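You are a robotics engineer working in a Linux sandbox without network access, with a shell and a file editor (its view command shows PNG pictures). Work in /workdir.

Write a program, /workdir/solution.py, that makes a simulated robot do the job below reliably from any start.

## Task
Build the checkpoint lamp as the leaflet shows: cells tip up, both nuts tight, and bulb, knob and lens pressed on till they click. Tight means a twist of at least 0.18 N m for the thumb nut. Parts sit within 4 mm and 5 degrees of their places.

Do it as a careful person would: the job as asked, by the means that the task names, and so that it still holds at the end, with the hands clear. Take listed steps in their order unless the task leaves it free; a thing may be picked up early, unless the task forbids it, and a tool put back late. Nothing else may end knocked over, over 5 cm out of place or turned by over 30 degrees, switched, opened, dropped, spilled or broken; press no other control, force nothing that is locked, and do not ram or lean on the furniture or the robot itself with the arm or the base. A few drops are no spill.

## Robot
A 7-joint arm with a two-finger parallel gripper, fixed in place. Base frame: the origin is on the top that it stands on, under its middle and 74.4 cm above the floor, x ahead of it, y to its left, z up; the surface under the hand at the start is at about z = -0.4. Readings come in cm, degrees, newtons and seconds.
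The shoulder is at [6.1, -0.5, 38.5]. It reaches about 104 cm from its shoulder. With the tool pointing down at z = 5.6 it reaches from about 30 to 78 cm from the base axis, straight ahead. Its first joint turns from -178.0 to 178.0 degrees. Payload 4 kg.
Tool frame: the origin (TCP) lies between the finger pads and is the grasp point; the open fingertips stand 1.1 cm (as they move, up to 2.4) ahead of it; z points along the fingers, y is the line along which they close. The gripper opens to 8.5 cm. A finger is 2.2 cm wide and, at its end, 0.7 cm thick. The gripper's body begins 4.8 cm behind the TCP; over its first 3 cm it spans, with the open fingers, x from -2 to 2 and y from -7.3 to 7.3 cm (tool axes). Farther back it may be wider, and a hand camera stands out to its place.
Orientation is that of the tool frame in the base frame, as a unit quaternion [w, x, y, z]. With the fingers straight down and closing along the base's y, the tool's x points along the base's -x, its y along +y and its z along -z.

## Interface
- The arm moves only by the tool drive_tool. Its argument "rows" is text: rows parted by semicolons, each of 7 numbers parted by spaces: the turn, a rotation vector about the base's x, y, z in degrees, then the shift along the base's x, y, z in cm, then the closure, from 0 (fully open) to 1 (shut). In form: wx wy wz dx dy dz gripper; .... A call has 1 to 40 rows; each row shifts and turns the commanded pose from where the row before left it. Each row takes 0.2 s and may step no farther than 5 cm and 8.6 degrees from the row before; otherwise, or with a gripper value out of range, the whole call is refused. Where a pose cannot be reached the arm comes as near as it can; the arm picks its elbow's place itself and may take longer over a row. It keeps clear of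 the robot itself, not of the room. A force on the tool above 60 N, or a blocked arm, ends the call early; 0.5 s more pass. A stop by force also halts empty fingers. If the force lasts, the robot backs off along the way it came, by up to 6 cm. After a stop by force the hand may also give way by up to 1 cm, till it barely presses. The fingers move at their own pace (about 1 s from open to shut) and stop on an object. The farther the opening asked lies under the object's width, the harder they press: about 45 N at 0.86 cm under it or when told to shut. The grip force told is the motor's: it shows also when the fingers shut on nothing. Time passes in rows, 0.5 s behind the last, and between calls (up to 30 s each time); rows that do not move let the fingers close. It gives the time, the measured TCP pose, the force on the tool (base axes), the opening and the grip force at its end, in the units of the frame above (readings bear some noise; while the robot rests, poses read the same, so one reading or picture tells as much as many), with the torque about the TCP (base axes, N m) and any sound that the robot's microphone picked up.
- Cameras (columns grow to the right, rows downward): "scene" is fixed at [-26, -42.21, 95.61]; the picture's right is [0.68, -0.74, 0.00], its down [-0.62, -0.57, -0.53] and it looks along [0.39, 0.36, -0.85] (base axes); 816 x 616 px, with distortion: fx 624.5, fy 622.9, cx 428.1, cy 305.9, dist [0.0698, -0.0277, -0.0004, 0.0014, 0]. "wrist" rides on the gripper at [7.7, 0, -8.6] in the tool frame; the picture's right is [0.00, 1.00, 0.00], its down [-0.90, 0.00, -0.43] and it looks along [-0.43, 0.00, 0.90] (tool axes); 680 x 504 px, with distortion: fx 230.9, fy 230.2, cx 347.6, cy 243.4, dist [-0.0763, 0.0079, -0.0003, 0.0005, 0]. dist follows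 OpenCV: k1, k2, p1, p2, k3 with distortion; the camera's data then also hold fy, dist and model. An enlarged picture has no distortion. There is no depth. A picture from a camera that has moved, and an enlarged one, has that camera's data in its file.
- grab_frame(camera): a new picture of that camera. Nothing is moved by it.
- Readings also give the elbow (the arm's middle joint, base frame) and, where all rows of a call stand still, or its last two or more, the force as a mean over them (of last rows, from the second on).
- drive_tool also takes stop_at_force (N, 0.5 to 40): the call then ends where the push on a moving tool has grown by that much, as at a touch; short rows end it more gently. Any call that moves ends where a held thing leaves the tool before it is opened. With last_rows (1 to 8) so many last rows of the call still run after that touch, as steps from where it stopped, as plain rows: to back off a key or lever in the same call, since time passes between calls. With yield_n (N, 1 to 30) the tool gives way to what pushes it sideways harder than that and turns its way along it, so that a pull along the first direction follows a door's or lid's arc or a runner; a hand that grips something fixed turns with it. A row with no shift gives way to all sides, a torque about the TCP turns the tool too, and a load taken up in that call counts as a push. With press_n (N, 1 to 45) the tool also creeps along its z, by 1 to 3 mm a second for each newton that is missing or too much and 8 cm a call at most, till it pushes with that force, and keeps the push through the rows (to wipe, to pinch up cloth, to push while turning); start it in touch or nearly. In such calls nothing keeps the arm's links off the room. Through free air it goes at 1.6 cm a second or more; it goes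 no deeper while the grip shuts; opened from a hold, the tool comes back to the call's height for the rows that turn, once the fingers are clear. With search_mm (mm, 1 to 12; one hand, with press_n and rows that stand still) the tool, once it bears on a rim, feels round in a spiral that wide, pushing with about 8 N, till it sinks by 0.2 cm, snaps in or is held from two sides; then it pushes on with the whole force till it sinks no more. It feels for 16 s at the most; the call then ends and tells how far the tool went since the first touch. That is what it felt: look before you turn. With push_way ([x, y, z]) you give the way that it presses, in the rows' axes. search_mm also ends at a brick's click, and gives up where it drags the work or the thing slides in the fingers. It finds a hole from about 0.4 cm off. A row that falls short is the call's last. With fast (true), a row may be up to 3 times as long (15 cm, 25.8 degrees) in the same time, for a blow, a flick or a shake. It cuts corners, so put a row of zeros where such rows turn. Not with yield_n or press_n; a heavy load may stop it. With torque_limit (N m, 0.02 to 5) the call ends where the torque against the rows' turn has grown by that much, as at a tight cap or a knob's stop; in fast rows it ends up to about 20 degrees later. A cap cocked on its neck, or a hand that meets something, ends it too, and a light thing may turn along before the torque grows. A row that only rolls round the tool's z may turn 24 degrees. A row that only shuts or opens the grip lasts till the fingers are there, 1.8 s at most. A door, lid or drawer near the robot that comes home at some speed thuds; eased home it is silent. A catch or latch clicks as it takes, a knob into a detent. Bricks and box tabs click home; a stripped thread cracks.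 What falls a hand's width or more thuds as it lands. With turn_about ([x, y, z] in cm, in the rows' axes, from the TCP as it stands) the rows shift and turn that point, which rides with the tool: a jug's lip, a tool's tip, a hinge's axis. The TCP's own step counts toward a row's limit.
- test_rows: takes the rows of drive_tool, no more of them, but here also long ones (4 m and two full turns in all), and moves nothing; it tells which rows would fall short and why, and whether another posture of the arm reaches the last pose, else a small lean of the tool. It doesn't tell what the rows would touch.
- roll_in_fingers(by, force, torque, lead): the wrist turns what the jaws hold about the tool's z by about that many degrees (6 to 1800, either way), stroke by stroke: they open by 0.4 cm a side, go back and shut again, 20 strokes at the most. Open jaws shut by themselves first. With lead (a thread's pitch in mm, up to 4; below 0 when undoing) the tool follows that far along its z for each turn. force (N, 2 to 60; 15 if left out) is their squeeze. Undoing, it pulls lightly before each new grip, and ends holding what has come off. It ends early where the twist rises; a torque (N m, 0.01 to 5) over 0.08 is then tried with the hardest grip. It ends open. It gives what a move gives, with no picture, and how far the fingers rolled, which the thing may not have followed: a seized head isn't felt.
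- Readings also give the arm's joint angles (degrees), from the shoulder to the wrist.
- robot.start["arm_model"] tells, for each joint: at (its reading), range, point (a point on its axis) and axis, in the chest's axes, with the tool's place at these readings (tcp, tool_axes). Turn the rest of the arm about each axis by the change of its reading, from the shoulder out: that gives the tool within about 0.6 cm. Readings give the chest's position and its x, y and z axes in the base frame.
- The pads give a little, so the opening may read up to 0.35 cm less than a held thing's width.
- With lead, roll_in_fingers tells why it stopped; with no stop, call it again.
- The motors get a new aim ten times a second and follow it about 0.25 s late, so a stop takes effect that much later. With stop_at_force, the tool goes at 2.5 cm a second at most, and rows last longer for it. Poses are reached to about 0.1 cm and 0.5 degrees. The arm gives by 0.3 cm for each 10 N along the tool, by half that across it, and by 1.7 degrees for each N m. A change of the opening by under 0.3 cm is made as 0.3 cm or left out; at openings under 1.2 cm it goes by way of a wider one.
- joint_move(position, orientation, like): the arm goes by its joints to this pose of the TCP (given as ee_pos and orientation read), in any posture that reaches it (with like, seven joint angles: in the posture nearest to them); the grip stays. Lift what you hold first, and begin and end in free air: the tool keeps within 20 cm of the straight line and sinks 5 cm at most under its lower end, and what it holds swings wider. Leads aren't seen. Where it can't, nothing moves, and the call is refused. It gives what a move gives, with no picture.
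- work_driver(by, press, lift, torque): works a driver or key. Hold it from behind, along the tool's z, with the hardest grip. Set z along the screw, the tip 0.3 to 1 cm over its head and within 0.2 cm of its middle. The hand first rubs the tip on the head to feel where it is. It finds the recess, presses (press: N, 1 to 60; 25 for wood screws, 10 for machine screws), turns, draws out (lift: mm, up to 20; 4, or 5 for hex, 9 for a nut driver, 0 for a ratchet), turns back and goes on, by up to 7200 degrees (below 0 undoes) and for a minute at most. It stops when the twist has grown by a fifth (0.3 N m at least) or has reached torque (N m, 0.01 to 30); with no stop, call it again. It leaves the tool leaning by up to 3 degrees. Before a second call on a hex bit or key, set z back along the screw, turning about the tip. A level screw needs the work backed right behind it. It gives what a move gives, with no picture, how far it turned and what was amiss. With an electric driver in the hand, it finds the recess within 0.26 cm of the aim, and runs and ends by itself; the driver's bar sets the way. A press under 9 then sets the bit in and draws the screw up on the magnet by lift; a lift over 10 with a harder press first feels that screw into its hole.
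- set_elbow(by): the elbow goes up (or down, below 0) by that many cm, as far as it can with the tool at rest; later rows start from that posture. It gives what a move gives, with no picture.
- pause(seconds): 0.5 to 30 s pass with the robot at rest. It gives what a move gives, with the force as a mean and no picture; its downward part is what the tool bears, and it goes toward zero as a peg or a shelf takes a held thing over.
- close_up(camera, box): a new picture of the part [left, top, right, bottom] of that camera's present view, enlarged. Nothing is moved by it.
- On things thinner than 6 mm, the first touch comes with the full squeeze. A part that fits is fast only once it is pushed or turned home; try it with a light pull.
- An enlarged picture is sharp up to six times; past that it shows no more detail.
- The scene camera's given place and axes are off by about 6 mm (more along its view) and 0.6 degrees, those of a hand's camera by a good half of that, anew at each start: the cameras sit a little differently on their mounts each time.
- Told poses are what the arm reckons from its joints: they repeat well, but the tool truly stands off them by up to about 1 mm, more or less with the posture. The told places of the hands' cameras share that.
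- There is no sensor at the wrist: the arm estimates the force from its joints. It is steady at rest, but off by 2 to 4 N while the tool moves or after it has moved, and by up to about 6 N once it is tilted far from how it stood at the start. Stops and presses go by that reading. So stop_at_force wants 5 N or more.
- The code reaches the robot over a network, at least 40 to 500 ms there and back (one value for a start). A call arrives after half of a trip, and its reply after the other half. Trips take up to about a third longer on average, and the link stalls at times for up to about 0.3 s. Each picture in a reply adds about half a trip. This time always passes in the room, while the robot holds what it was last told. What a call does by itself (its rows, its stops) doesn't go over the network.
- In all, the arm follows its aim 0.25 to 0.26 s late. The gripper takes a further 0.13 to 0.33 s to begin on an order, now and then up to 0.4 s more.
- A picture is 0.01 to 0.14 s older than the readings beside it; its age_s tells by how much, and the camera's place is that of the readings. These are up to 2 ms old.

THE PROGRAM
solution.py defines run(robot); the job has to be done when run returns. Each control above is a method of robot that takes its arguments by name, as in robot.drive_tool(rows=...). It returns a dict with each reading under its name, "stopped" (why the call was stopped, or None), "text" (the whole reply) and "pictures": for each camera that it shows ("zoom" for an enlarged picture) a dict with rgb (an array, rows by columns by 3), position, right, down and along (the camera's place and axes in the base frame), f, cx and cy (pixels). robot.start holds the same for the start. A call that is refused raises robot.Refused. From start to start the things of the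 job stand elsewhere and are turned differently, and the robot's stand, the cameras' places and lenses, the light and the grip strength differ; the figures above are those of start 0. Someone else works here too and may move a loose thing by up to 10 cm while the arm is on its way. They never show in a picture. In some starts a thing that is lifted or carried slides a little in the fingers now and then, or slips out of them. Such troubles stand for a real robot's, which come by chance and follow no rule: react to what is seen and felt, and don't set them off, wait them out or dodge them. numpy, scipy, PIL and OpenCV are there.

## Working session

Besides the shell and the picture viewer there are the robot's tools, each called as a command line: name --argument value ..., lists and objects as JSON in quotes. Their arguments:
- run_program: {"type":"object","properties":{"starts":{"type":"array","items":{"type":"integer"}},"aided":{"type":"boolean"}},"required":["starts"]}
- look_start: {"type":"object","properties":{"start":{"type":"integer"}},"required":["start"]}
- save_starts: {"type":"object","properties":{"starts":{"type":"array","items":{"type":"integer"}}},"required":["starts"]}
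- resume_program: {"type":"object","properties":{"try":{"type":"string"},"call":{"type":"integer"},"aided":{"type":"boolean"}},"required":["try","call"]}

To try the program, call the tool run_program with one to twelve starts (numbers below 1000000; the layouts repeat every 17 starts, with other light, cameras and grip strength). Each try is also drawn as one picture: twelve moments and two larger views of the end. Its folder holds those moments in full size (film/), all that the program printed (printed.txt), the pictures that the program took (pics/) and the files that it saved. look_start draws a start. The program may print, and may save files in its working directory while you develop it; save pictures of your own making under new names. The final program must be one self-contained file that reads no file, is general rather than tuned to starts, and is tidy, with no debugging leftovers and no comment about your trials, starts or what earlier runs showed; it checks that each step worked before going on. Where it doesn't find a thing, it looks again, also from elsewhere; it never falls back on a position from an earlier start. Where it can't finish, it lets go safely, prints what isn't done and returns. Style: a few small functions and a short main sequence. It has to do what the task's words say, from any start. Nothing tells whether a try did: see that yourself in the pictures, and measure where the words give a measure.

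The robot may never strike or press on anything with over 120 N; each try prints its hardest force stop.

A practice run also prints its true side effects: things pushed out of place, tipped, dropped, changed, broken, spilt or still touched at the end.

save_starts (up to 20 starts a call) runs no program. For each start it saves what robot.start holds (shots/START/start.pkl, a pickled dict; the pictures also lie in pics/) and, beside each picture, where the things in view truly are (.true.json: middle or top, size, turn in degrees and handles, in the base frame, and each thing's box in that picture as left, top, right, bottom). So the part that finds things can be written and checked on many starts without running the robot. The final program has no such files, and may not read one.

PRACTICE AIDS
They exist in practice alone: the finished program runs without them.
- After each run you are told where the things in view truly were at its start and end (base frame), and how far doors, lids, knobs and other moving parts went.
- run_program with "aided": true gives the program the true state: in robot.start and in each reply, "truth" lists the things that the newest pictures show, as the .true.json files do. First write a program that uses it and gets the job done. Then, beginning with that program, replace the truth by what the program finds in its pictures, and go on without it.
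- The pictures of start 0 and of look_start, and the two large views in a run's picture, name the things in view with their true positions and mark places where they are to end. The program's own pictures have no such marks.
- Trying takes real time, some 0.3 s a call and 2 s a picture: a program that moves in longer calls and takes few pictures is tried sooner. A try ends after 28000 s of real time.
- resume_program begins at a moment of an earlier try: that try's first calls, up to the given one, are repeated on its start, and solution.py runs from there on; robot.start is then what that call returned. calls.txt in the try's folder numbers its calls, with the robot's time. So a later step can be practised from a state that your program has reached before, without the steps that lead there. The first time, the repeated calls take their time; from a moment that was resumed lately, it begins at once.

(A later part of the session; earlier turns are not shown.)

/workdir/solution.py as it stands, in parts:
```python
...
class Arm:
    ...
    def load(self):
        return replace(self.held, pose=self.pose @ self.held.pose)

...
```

View /workdir/m.png

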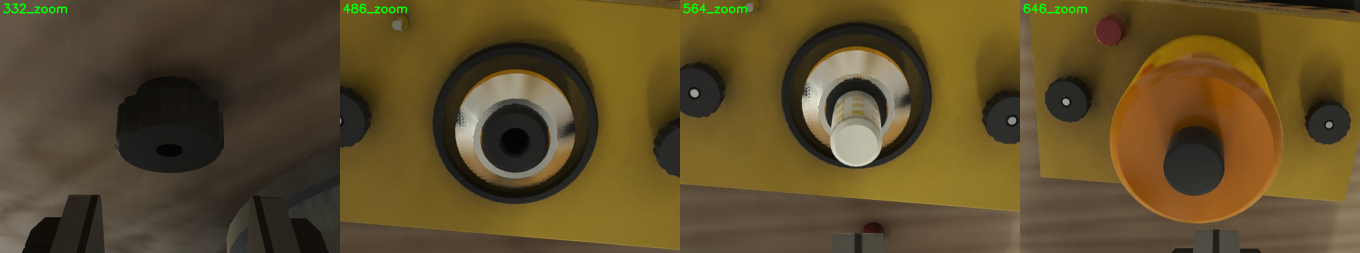

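run_program --starts '[408,409,411,413,414,417,418,420,421,423]' --aided false

```text
start 408: the program ran to its end; ended at 1588 s after 627 calls; force stops 0; side effects: none; picture: runs/045_start408/film.png
truly, at the start (base frame, cm): lamp base middle [27.7, -8.7, 4.3], turned -108.0 degrees; lamp cell middle [14.2, -32.8, 2.4], turned -26.0 degrees; lamp cell middle [33.2, -48.2, 2.4], turned -16.0 degrees; lamp cell middle [32.6, -26.6, 2.4], turned 71.0 degrees; lamp cell middle [19.9, -23.8, 2.4], turned -54.0 degrees; lamp cover middle [39.9, 19.9, 2.3], turned -133.0 degrees; reflector ring middle [20.6, 35.7, 0.5], turned 48.0 degrees; thumb nut middle [14.2, 12.0, 0.4], turned -17.0 degrees; thumb nut middle [18.9, 20.2, 0.4], turned 76.0 degrees; plug-in bulb middle [1.6, -27.9, 0.6], turned 34.0 degrees; amber lens middle [23.9, -34.7, 4.3], turned 117.0 degrees; switch knob middle [41.6, 2.4, 0.4], turned -164.0 degrees; leaflet middle [51.9, -17.6, 12.4], turned -97.0 degrees; bulb block middle [19.9, -45.3, 0.6], turned -98.0 degrees
truly, at the end (base frame, cm): lamp base middle [30.6, -10.3, 4.3], turned -111.0 degrees; lamp cover middle [30.7, -10.4, 7.0], turned 69.0 degrees; thumb nut middle [27.9, -17.3, 8.3], turned -143.0 degrees; thumb nut middle [33.3, -3.3, 8.3], turned -97.0 degrees; amber lens middle [30.7, -10.4, 12.2], turned 156.0 degrees; switch knob middle [36.3, -7.0, 8.3], turned -175.0 degrees; leaflet middle [51.9, -17.6, 12.4], turned -97.0 degrees
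The lamp is built.

start 409: the program ran to its end; ended at 1345 s after 583 calls; force stops 0; side effects: none; picture: runs/045_start409/film.png
truly, at the start (base frame, cm): lamp base middle [35.7, 0.7, 4.3], turned 76.0 degrees; lamp cell middle [43.6, -16.9, 2.5], turned -148.0 degrees; lamp cell middle [27.2, -20.4, 2.5], turned -128.0 degrees; lamp cell middle [37.9, -16.0, 2.5], turned -156.0 degrees; lamp cell middle [48.1, -26.7, 2.5], turned 176.0 degrees; lamp cover middle [39.4, 37.3, 2.4], turned 164.0 degrees; reflector ring middle [12.2, 44.4, 0.5], turned 137.0 degrees; thumb nut middle [14.4, 12.7, 0.4], turned 160.0 degrees; thumb nut middle [20.6, 14.3, 0.4], turned -8.0 degrees; plug-in bulb middle [29.9, -29.0, 0.7], turned -10.0 degrees; amber lens middle [14.8, -27.6, 4.3], turned 7.0 degrees; switch knob middle [32.2, 16.9, 0.5], turned 16.0 degrees; leaflet middle [57.9, 6.7, 12.5], turned -89.0 degrees
truly, at the end (base frame, cm): lamp base middle [35.7, 0.7, 4.3], turned 76.0 degrees; lamp cover middle [35.7, 0.8, 7.0], turned 77.0 degrees; thumb nut middle [37.4, 7.9, 8.2], turned 104.0 degrees; thumb nut middle [34.0, -6.6, 8.2], turned -129.0 degrees; amber lens middle [35.7, 0.8, 12.2], turned 74.0 degrees; switch knob middle [40.7, 4.9, 8.3], turned -157.0 degrees; leaflet middle [57.9, 6.7, 12.5], turned -89.0 degrees
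The lamp is built.

start 411: the program ran to its end; ended at 1237 s after 543 calls; force stops 0; side effects: none; picture: runs/045_start411/film.png
truly, at the start (base frame, cm): lamp base middle [35.7, 35.0, 4.4], turned 94.0 degrees; lamp cell middle [21.6, 0.3, 2.5], turned -160.0 degrees; lamp cell middle [22.6, 9.0, 2.5], turned -100.0 degrees; lamp cell middle [39.3, 11.8, 2.5], turned 90.0 degrees; lamp cell middle [21.3, 17.1, 2.5], turned -147.0 degrees; lamp cover middle [41.7, 72.5, 2.4], turned 114.0 degrees; reflector ring middle [16.6, 65.0, 0.5], turned 166.0 degrees; thumb nut middle [14.4, 42.8, 0.4], turned -53.0 degrees; thumb nut middle [36.5, 51.4, 0.4], turned 12.0 degrees; plug-in bulb middle [28.3, 18.1, 0.7], turned 20.0 degrees; amber lens middle [49.7, 0.8, 4.4], turned 75.0 degrees; switch knob middle [19.5, 40.4, 0.4], turned -49.0 degrees; leaflet middle [57.1, 34.1, 13.5], turned -88.0 degrees; bulb block middle [30.5, 0.5, 2.5], turned -87.0 degrees
truly, at the end (base frame, cm): lamp base middle [35.7, 35.0, 4.4], turned 94.0 degrees; lamp cover middle [35.6, 35.0, 7.2], turned 94.0 degrees; thumb nut middle [35.2, 42.7, 8.5], turned 61.0 degrees; thumb nut middle [36.2, 27.3, 8.5], turned 174.0 degrees; amber lens middle [35.6, 35.0, 12.5], turned 129.0 degrees; switch knob middle [39.4, 40.6, 8.5], turned 15.0 degrees; bulb block middle [30.5, 0.5, 2.5], turned -87.0 degrees
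The lamp is built.

start 413: the program ran to its end; ended at 1213 s after 550 calls; force stops 0; side effects: none; picture: runs/045_start413/film.png
truly, at the start (base frame, cm): lamp base middle [35.2, 4.3, 4.1], turned -87.0 degrees; lamp cell middle [30.0, -14.8, 2.1], turned 12.0 degrees; lamp cell middle [34.9, -26.8, 2.1], turned -178.0 degrees; lamp cell middle [28.2, -45.9, 2.1], turned -71.0 degrees; lamp cell middle [23.0, -28.7, 2.1], turned -167.0 degrees; lamp cover middle [37.2, 34.2, 2.0], turned 8.0 degrees; reflector ring middle [11.3, 37.8, 0.0], turned -124.0 degrees; thumb nut middle [16.4, 4.2, -0.1], turned -8.0 degrees; thumb nut middle [35.8, 21.7, -0.1], turned 78.0 degrees; plug-in bulb middle [35.5, -15.5, 0.2], turned 76.0 degrees; amber lens middle [44.2, -27.6, 4.1], turned -13.0 degrees; switch knob middle [22.5, 1.1, 0.0], turned 75.0 degrees; bulb block middle [34.0, -35.4, 0.2], turned -82.0 degrees; leaflet middle [57.5, 4.3, 13.5], turned -82.0 degrees
truly, at the end (base frame, cm): lamp base middle [35.2, 4.3, 4.1], turned -87.0 degrees; lamp cover middle [35.3, 4.4, 6.9], turned 93.0 degrees; thumb nut middle [34.9, 12.2, 8.2], turned -122.0 degrees; thumb nut middle [35.6, -3.5, 8.2], turned -164.0 degrees; amber lens middle [35.3, 4.4, 12.3], turned 43.0 degrees; switch knob middle [39.3, 10.0, 8.2], turned 102.0 degrees; leaflet middle [57.5, 4.3, 13.5], turned -82.0 degrees
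The lamp is built.

start 414: the program ran to its end; ended at 1491 s after 589 calls; force stops 0; side effects: none; picture: runs/045_start414/film.png
truly, at the start (base frame, cm): lamp base middle [35.2, 31.2, 3.9], turned 107.0 degrees; lamp cell middle [52.3, 7.4, 2.0], turned 112.0 degrees; lamp cell middle [15.7, 20.4, 2.0], turned 84.0 degrees; lamp cell middle [13.5, 27.1, 2.0], turned 14.0 degrees; lamp cell middle [21.0, 7.4, 2.0], turned 84.0 degrees; lamp cover middle [43.7, 71.0, 1.9], turned 138.0 degrees; reflector ring middle [14.1, 70.1, 0.0], turned -51.0 degrees; thumb nut middle [17.4, 44.2, -0.1], turned -69.0 degrees; thumb nut middle [21.9, 57.5, -0.1], turned -130.0 degrees; plug-in bulb middle [45.3, -12.2, 0.2], turned 80.0 degrees; amber lens middle [42.1, 4.6, 3.9], turned 163.0 degrees; switch knob middle [24.5, 51.0, 0.0], turned 31.0 degrees
truly, at the end (base frame, cm): lamp base middle [35.1, 31.2, 3.9], turned 107.0 degrees; lamp cover middle [35.2, 31.2, 6.6], turned 106.0 degrees; thumb nut middle [33.0, 38.4, 7.8], turned -119.0 degrees; thumb nut middle [37.3, 23.9, 7.8], turned 172.0 degrees; amber lens middle [35.2, 31.2, 11.8], turned -162.0 degrees; switch knob middle [37.6, 37.3, 7.9], turned 18.0 degrees; bulb block middle [31.0, -2.0, 0.2], turned -87.0 degrees
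cell: it slipped out of the fingers
The lamp is built.

start 417: the program ran to its end; ended at 1349 s after 595 calls; force stops 0; side effects: none; picture: runs/045_start417/film.png
truly, at the start (base frame, cm): lamp base middle [31.2, 4.6, 4.3], turned -104.0 degrees; lamp cell middle [41.8, -28.3, 2.3], turned 53.0 degrees; lamp cell middle [22.1, -38.4, 2.3], turned 99.0 degrees; lamp cell middle [37.3, -19.6, 2.3], turned -20.0 degrees; lamp cover middle [45.8, 26.7, 2.2], turned -103.0 degrees; reflector ring middle [25.6, 40.6, 0.3], turned 168.0 degrees; thumb nut middle [42.8, 5.7, 0.2], turned 14.0 degrees; thumb nut middle [25.0, 28.4, 0.2], turned 78.0 degrees; plug-in bulb middle [35.3, -26.1, 0.5], turned 125.0 degrees; amber lens middle [17.7, -14.6, 4.3], turned -127.0 degrees; switch knob middle [16.8, 20.4, 0.2], turned 122.0 degrees; leaflet middle [58.1, -2.8, 13.0], turned -105.0 degrees
truly, at the end (base frame, cm): lamp base middle [33.6, 4.3, 4.3], turned -101.0 degrees; lamp cover middle [33.5, 4.4, 7.1], turned 79.0 degrees; thumb nut middle [35.1, 11.9, 8.3], turned 111.0 degrees; thumb nut middle [32.2, -3.3, 8.3], turned 67.0 degrees; amber lens middle [33.5, 4.4, 12.4], turned -48.0 degrees; switch knob middle [38.6, 8.8, 8.4], turned 131.0 degrees; leaflet middle [58.1, -2.8, 13.0], turned -105.0 degrees
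thumb nut: it is nowhere to be seen
The lamp is built.

start 418: the program ran to its end; ended at 1271 s after 553 calls; force stops 0; side effects: none; picture: runs/045_start418/film.png
truly, at the start (base frame, cm): lamp base middle [29.7, 27.3, 4.8], turned -28.0 degrees; lamp cell middle [26.4, 11.2, 2.8], turned -127.0 degrees; lamp cell middle [22.9, 3.3, 2.8], turned 107.0 degrees; lamp cell middle [31.1, 0.8, 2.8], turned -58.0 degrees; lamp cell middle [47.5, -11.8, 2.8], turned -81.0 degrees; lamp cover middle [37.1, 53.8, 2.7], turned -89.0 degrees; reflector ring middle [16.6, 52.3, 0.8], turned 30.0 degrees; thumb nut middle [48.6, 59.3, 0.7], turned 76.0 degrees; thumb nut middle [26.9, 44.9, 0.7], turned -78.0 degrees; plug-in bulb middle [42.9, -2.1, 1.0], turned 64.0 degrees; amber lens middle [39.4, 7.9, 4.8], turned -176.0 degrees; switch knob middle [24.9, 53.9, 0.7], turned -151.0 degrees; leaflet middle [58.4, 28.7, 12.9], turned -88.0 degrees; bulb block middle [30.7, -9.4, 1.0], turned -89.0 degrees
truly, at the end (base frame, cm): lamp base middle [29.7, 27.3, 4.8], turned -28.0 degrees; lamp cover middle [29.7, 27.3, 7.6], turned -28.0 degrees; thumb nut middle [22.9, 30.9, 8.8], turned -174.0 degrees; thumb nut middle [36.5, 23.6, 8.8], turned 21.0 degrees; amber lens middle [29.7, 27.3, 12.9], turned -115.0 degrees; switch knob middle [32.5, 21.1, 8.9], turned -142.0 degrees; bulb block middle [30.7, -9.4, 1.0], turned -89.0 degrees
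The lamp is built.

start 420: the program ran to its end; ended at 1398 s after 582 calls; force stops 0; side effects: none; picture: runs/045_start420/film.png
truly, at the start (base frame, cm): lamp base middle [32.4, -14.7, 4.7], turned -96.0 degrees; lamp cell middle [18.9, -37.2, 2.8], turned -162.0 degrees; lamp cell middle [36.6, -48.5, 2.8], turned -148.0 degrees; lamp cell middle [15.1, -26.6, 2.8], turned 157.0 degrees; lamp cell middle [17.5, -20.6, 2.8], turned -11.0 degrees; lamp cover middle [43.0, 20.1, 2.7], turned -22.0 degrees; reflector ring middle [15.9, 25.5, 0.7], turned -36.0 degrees; thumb nut middle [17.3, -13.9, 0.6], turned 91.0 degrees; thumb nut middle [35.1, 6.5, 0.6], turned 164.0 degrees; amber lens middle [27.9, -40.7, 4.7], turned -13.0 degrees; switch knob middle [24.7, 21.0, 0.7], turned 0.0 degrees; leaflet middle [53.1, -19.8, 14.2], turned -103.0 degrees
truly, at the end (base frame, cm): lamp base middle [32.3, -14.7, 4.7], turned -96.0 degrees; lamp cover middle [32.3, -14.7, 7.5], turned -97.0 degrees; thumb nut middle [31.4, -22.4, 8.8], turned -68.0 degrees; thumb nut middle [33.2, -7.0, 8.8], turned -2.0 degrees; amber lens middle [32.3, -14.7, 12.9], turned 11.0 degrees; switch knob middle [27.5, -19.5, 8.8], turned -36.0 degrees; leaflet middle [53.1, -19.8, 14.2], turned -103.0 degrees
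cell: it is no longer where it was seen
The lamp is built.

start 421: the program ran to its end; ended at 1358 s after 571 calls; force stops 0; side effects: none; picture: runs/045_start421/film.png
truly, at the start (base frame, cm): lamp base middle [25.5, 12.6, 4.8], turned -95.0 degrees; lamp cell middle [28.8, -10.5, 2.9], turned 164.0 degrees; lamp cell middle [10.4, -25.4, 2.9], turned 81.0 degrees; lamp cell middle [16.7, -31.0, 2.9], turned -29.0 degrees; lamp cell middle [23.8, -4.9, 2.9], turned 18.0 degrees; lamp cover middle [33.8, 37.2, 2.8], turned -89.0 degrees; reflector ring middle [16.0, 42.3, 0.8], turned -14.0 degrees; thumb nut middle [22.1, 31.0, 0.7], turned -119.0 degrees; thumb nut middle [6.8, 32.4, 0.7], turned -60.0 degrees; plug-in bulb middle [38.6, -27.3, 1.0], turned 110.0 degrees; amber lens middle [37.8, -10.1, 4.8], turned 164.0 degrees; switch knob middle [49.6, 33.3, 0.7], turned 117.0 degrees; leaflet middle [54.8, 6.8, 12.3], turned -90.0 degrees
truly, at the end (base frame, cm): lamp base middle [29.1, 11.9, 4.8], turned -73.0 degrees; lamp cover middle [29.1, 12.0, 7.7], turned 107.0 degrees; thumb nut middle [31.4, 4.3, 9.0], turned 115.0 degrees; thumb nut middle [26.8, 19.4, 9.0], turned -165.0 degrees; amber lens middle [29.1, 12.0, 13.1], turned -59.0 degrees; switch knob middle [31.5, 18.4, 9.0], turned 64.0 degrees; leaflet middle [54.8, 6.8, 12.3], turned -90.0 degrees
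The lamp is built.

start 423: the program ran to its end; ended at 1323 s after 557 calls; force stops 0; side effects: none; picture: runs/045_start423/film.png
truly, at the start (base frame, cm): lamp base middle [40.0, 27.7, 4.4], turned 10.0 degrees; lamp cell middle [63.8, 52.4, 2.5], turned 140.0 degrees; lamp cell middle [74.2, 40.4, 2.5], turned 70.0 degrees; lamp cell middle [63.7, 42.1, 2.5], turned 124.0 degrees; lamp cell middle [50.3, 42.4, 2.5], turned -52.0 degrees; lamp cover middle [12.2, 36.1, 2.4], turned 5.0 degrees; reflector ring middle [16.2, 21.9, 0.5], turned 165.0 degrees; thumb nut middle [37.4, 10.3, 0.4], turned 165.0 degrees; thumb nut middle [-4.1, 29.7, 0.4], turned 117.0 degrees; plug-in bulb middle [58.1, 29.5, 0.7], turned 59.0 degrees; amber lens middle [62.7, 18.5, 4.4], turned -24.0 degrees; switch knob middle [43.3, 43.2, 0.5], turned 59.0 degrees; bulb block middle [75.7, 33.3, 0.7], turned 5.0 degrees; leaflet middle [36.8, 56.9, 12.1], turned 11.0 degrees
truly, at the end (base frame, cm): lamp base middle [40.0, 27.7, 4.4], turned 10.0 degrees; lamp cover middle [40.0, 27.6, 7.1], turned 10.0 degrees; thumb nut middle [47.4, 29.0, 8.3], turned -177.0 degrees; thumb nut middle [32.7, 26.4, 8.3], turned 0.0 degrees; amber lens middle [40.0, 27.6, 12.2], turned -3.0 degrees; switch knob middle [45.8, 24.6, 8.4], turned 97.0 degrees
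The lamp is built.
```

```bash
cd /workdir; cat > dev/t74.py <<'E'
import glob,json,os,cv2,numpy as np
C={408:(30.6,-10.3),409:(35.7,.7),411:(35.7,35),413:(35.2,4.3),414:(35.1,31.2),417:(33.6,4.3),418:(29.7,27.3),420:(32.3,-14.7),421:(29.1,11.9),423:(40,27.7)}
A,B=[],[]
for s,c in C.items():
    fs=sorted(glob.glob(f'/workdir/runs/045_start{s}/pics/*_zoom.json'),key=lambda f:int(os.path.basename(f).split('_')[0]))
    cells,mid=[],[]
    for k,f in enumerate(fs):
        p=json.load(open(f)); ray=np.array(p['along'])+np.array(p['right'])*(340-p['cx'])/p['f']+np.array(p['down'])*(252-p['cy'])/p['f']
        at=lambda z:np.linalg.norm((p['position']+ray*(z-p['position'][2])/ray[2])[:2]-c)
        if p['f']>800 and 3<at(4.5)<4.7: cells.append(k)
        if p['f']>800 and at(10)<1.3: mid.append(k)
    for L,k in ((A,[k for k in cells if k<mid[0]][-1]-1),(B,mid[-2])):
        im=cv2.resize(cv2.imread(fs[k][:-4]+'png'),(340,252),interpolation=cv2.INTER_AREA); cv2.putText(im,str(s),(4,18),0,.6,(0,255,0),2); L.append(im)
I=A+B; cv2.imwrite('/workdir/m.png',np.vstack([np.hstack(I[k:k+5]) for k in range(0,20,5)]))
E
python3 dev/t74.py; cmp solution.py runs/045_start408/solution.py && echo same
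```

```text
same
```

View /workdir/m.png

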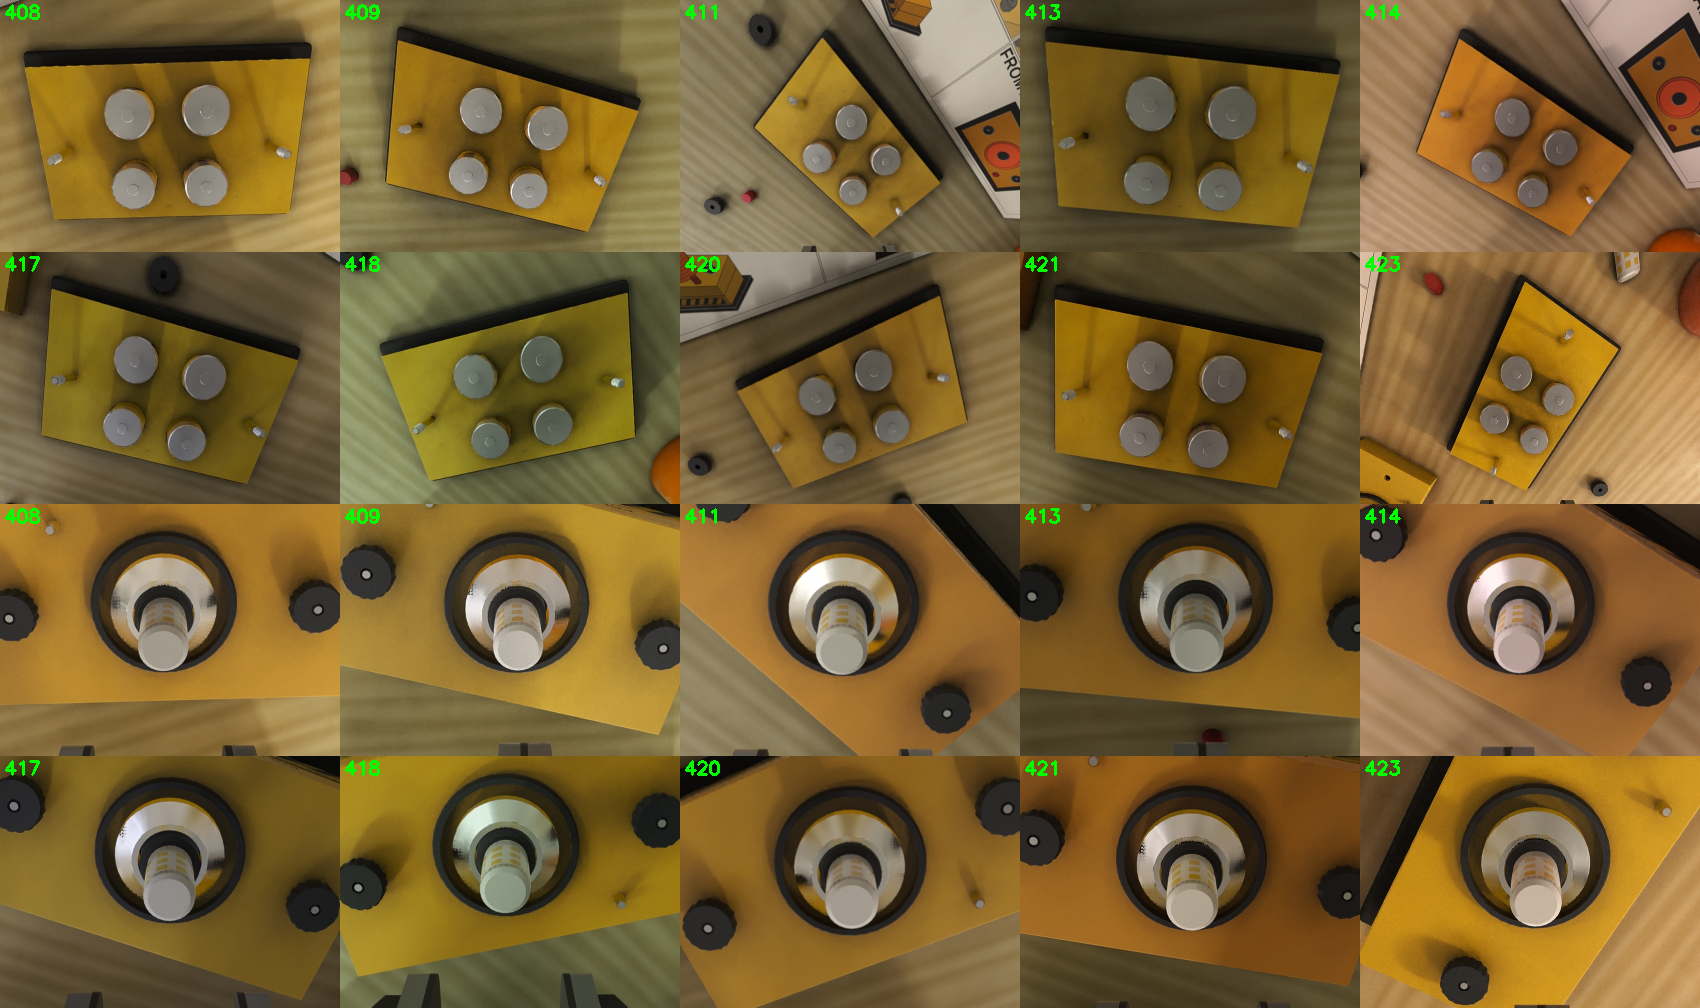

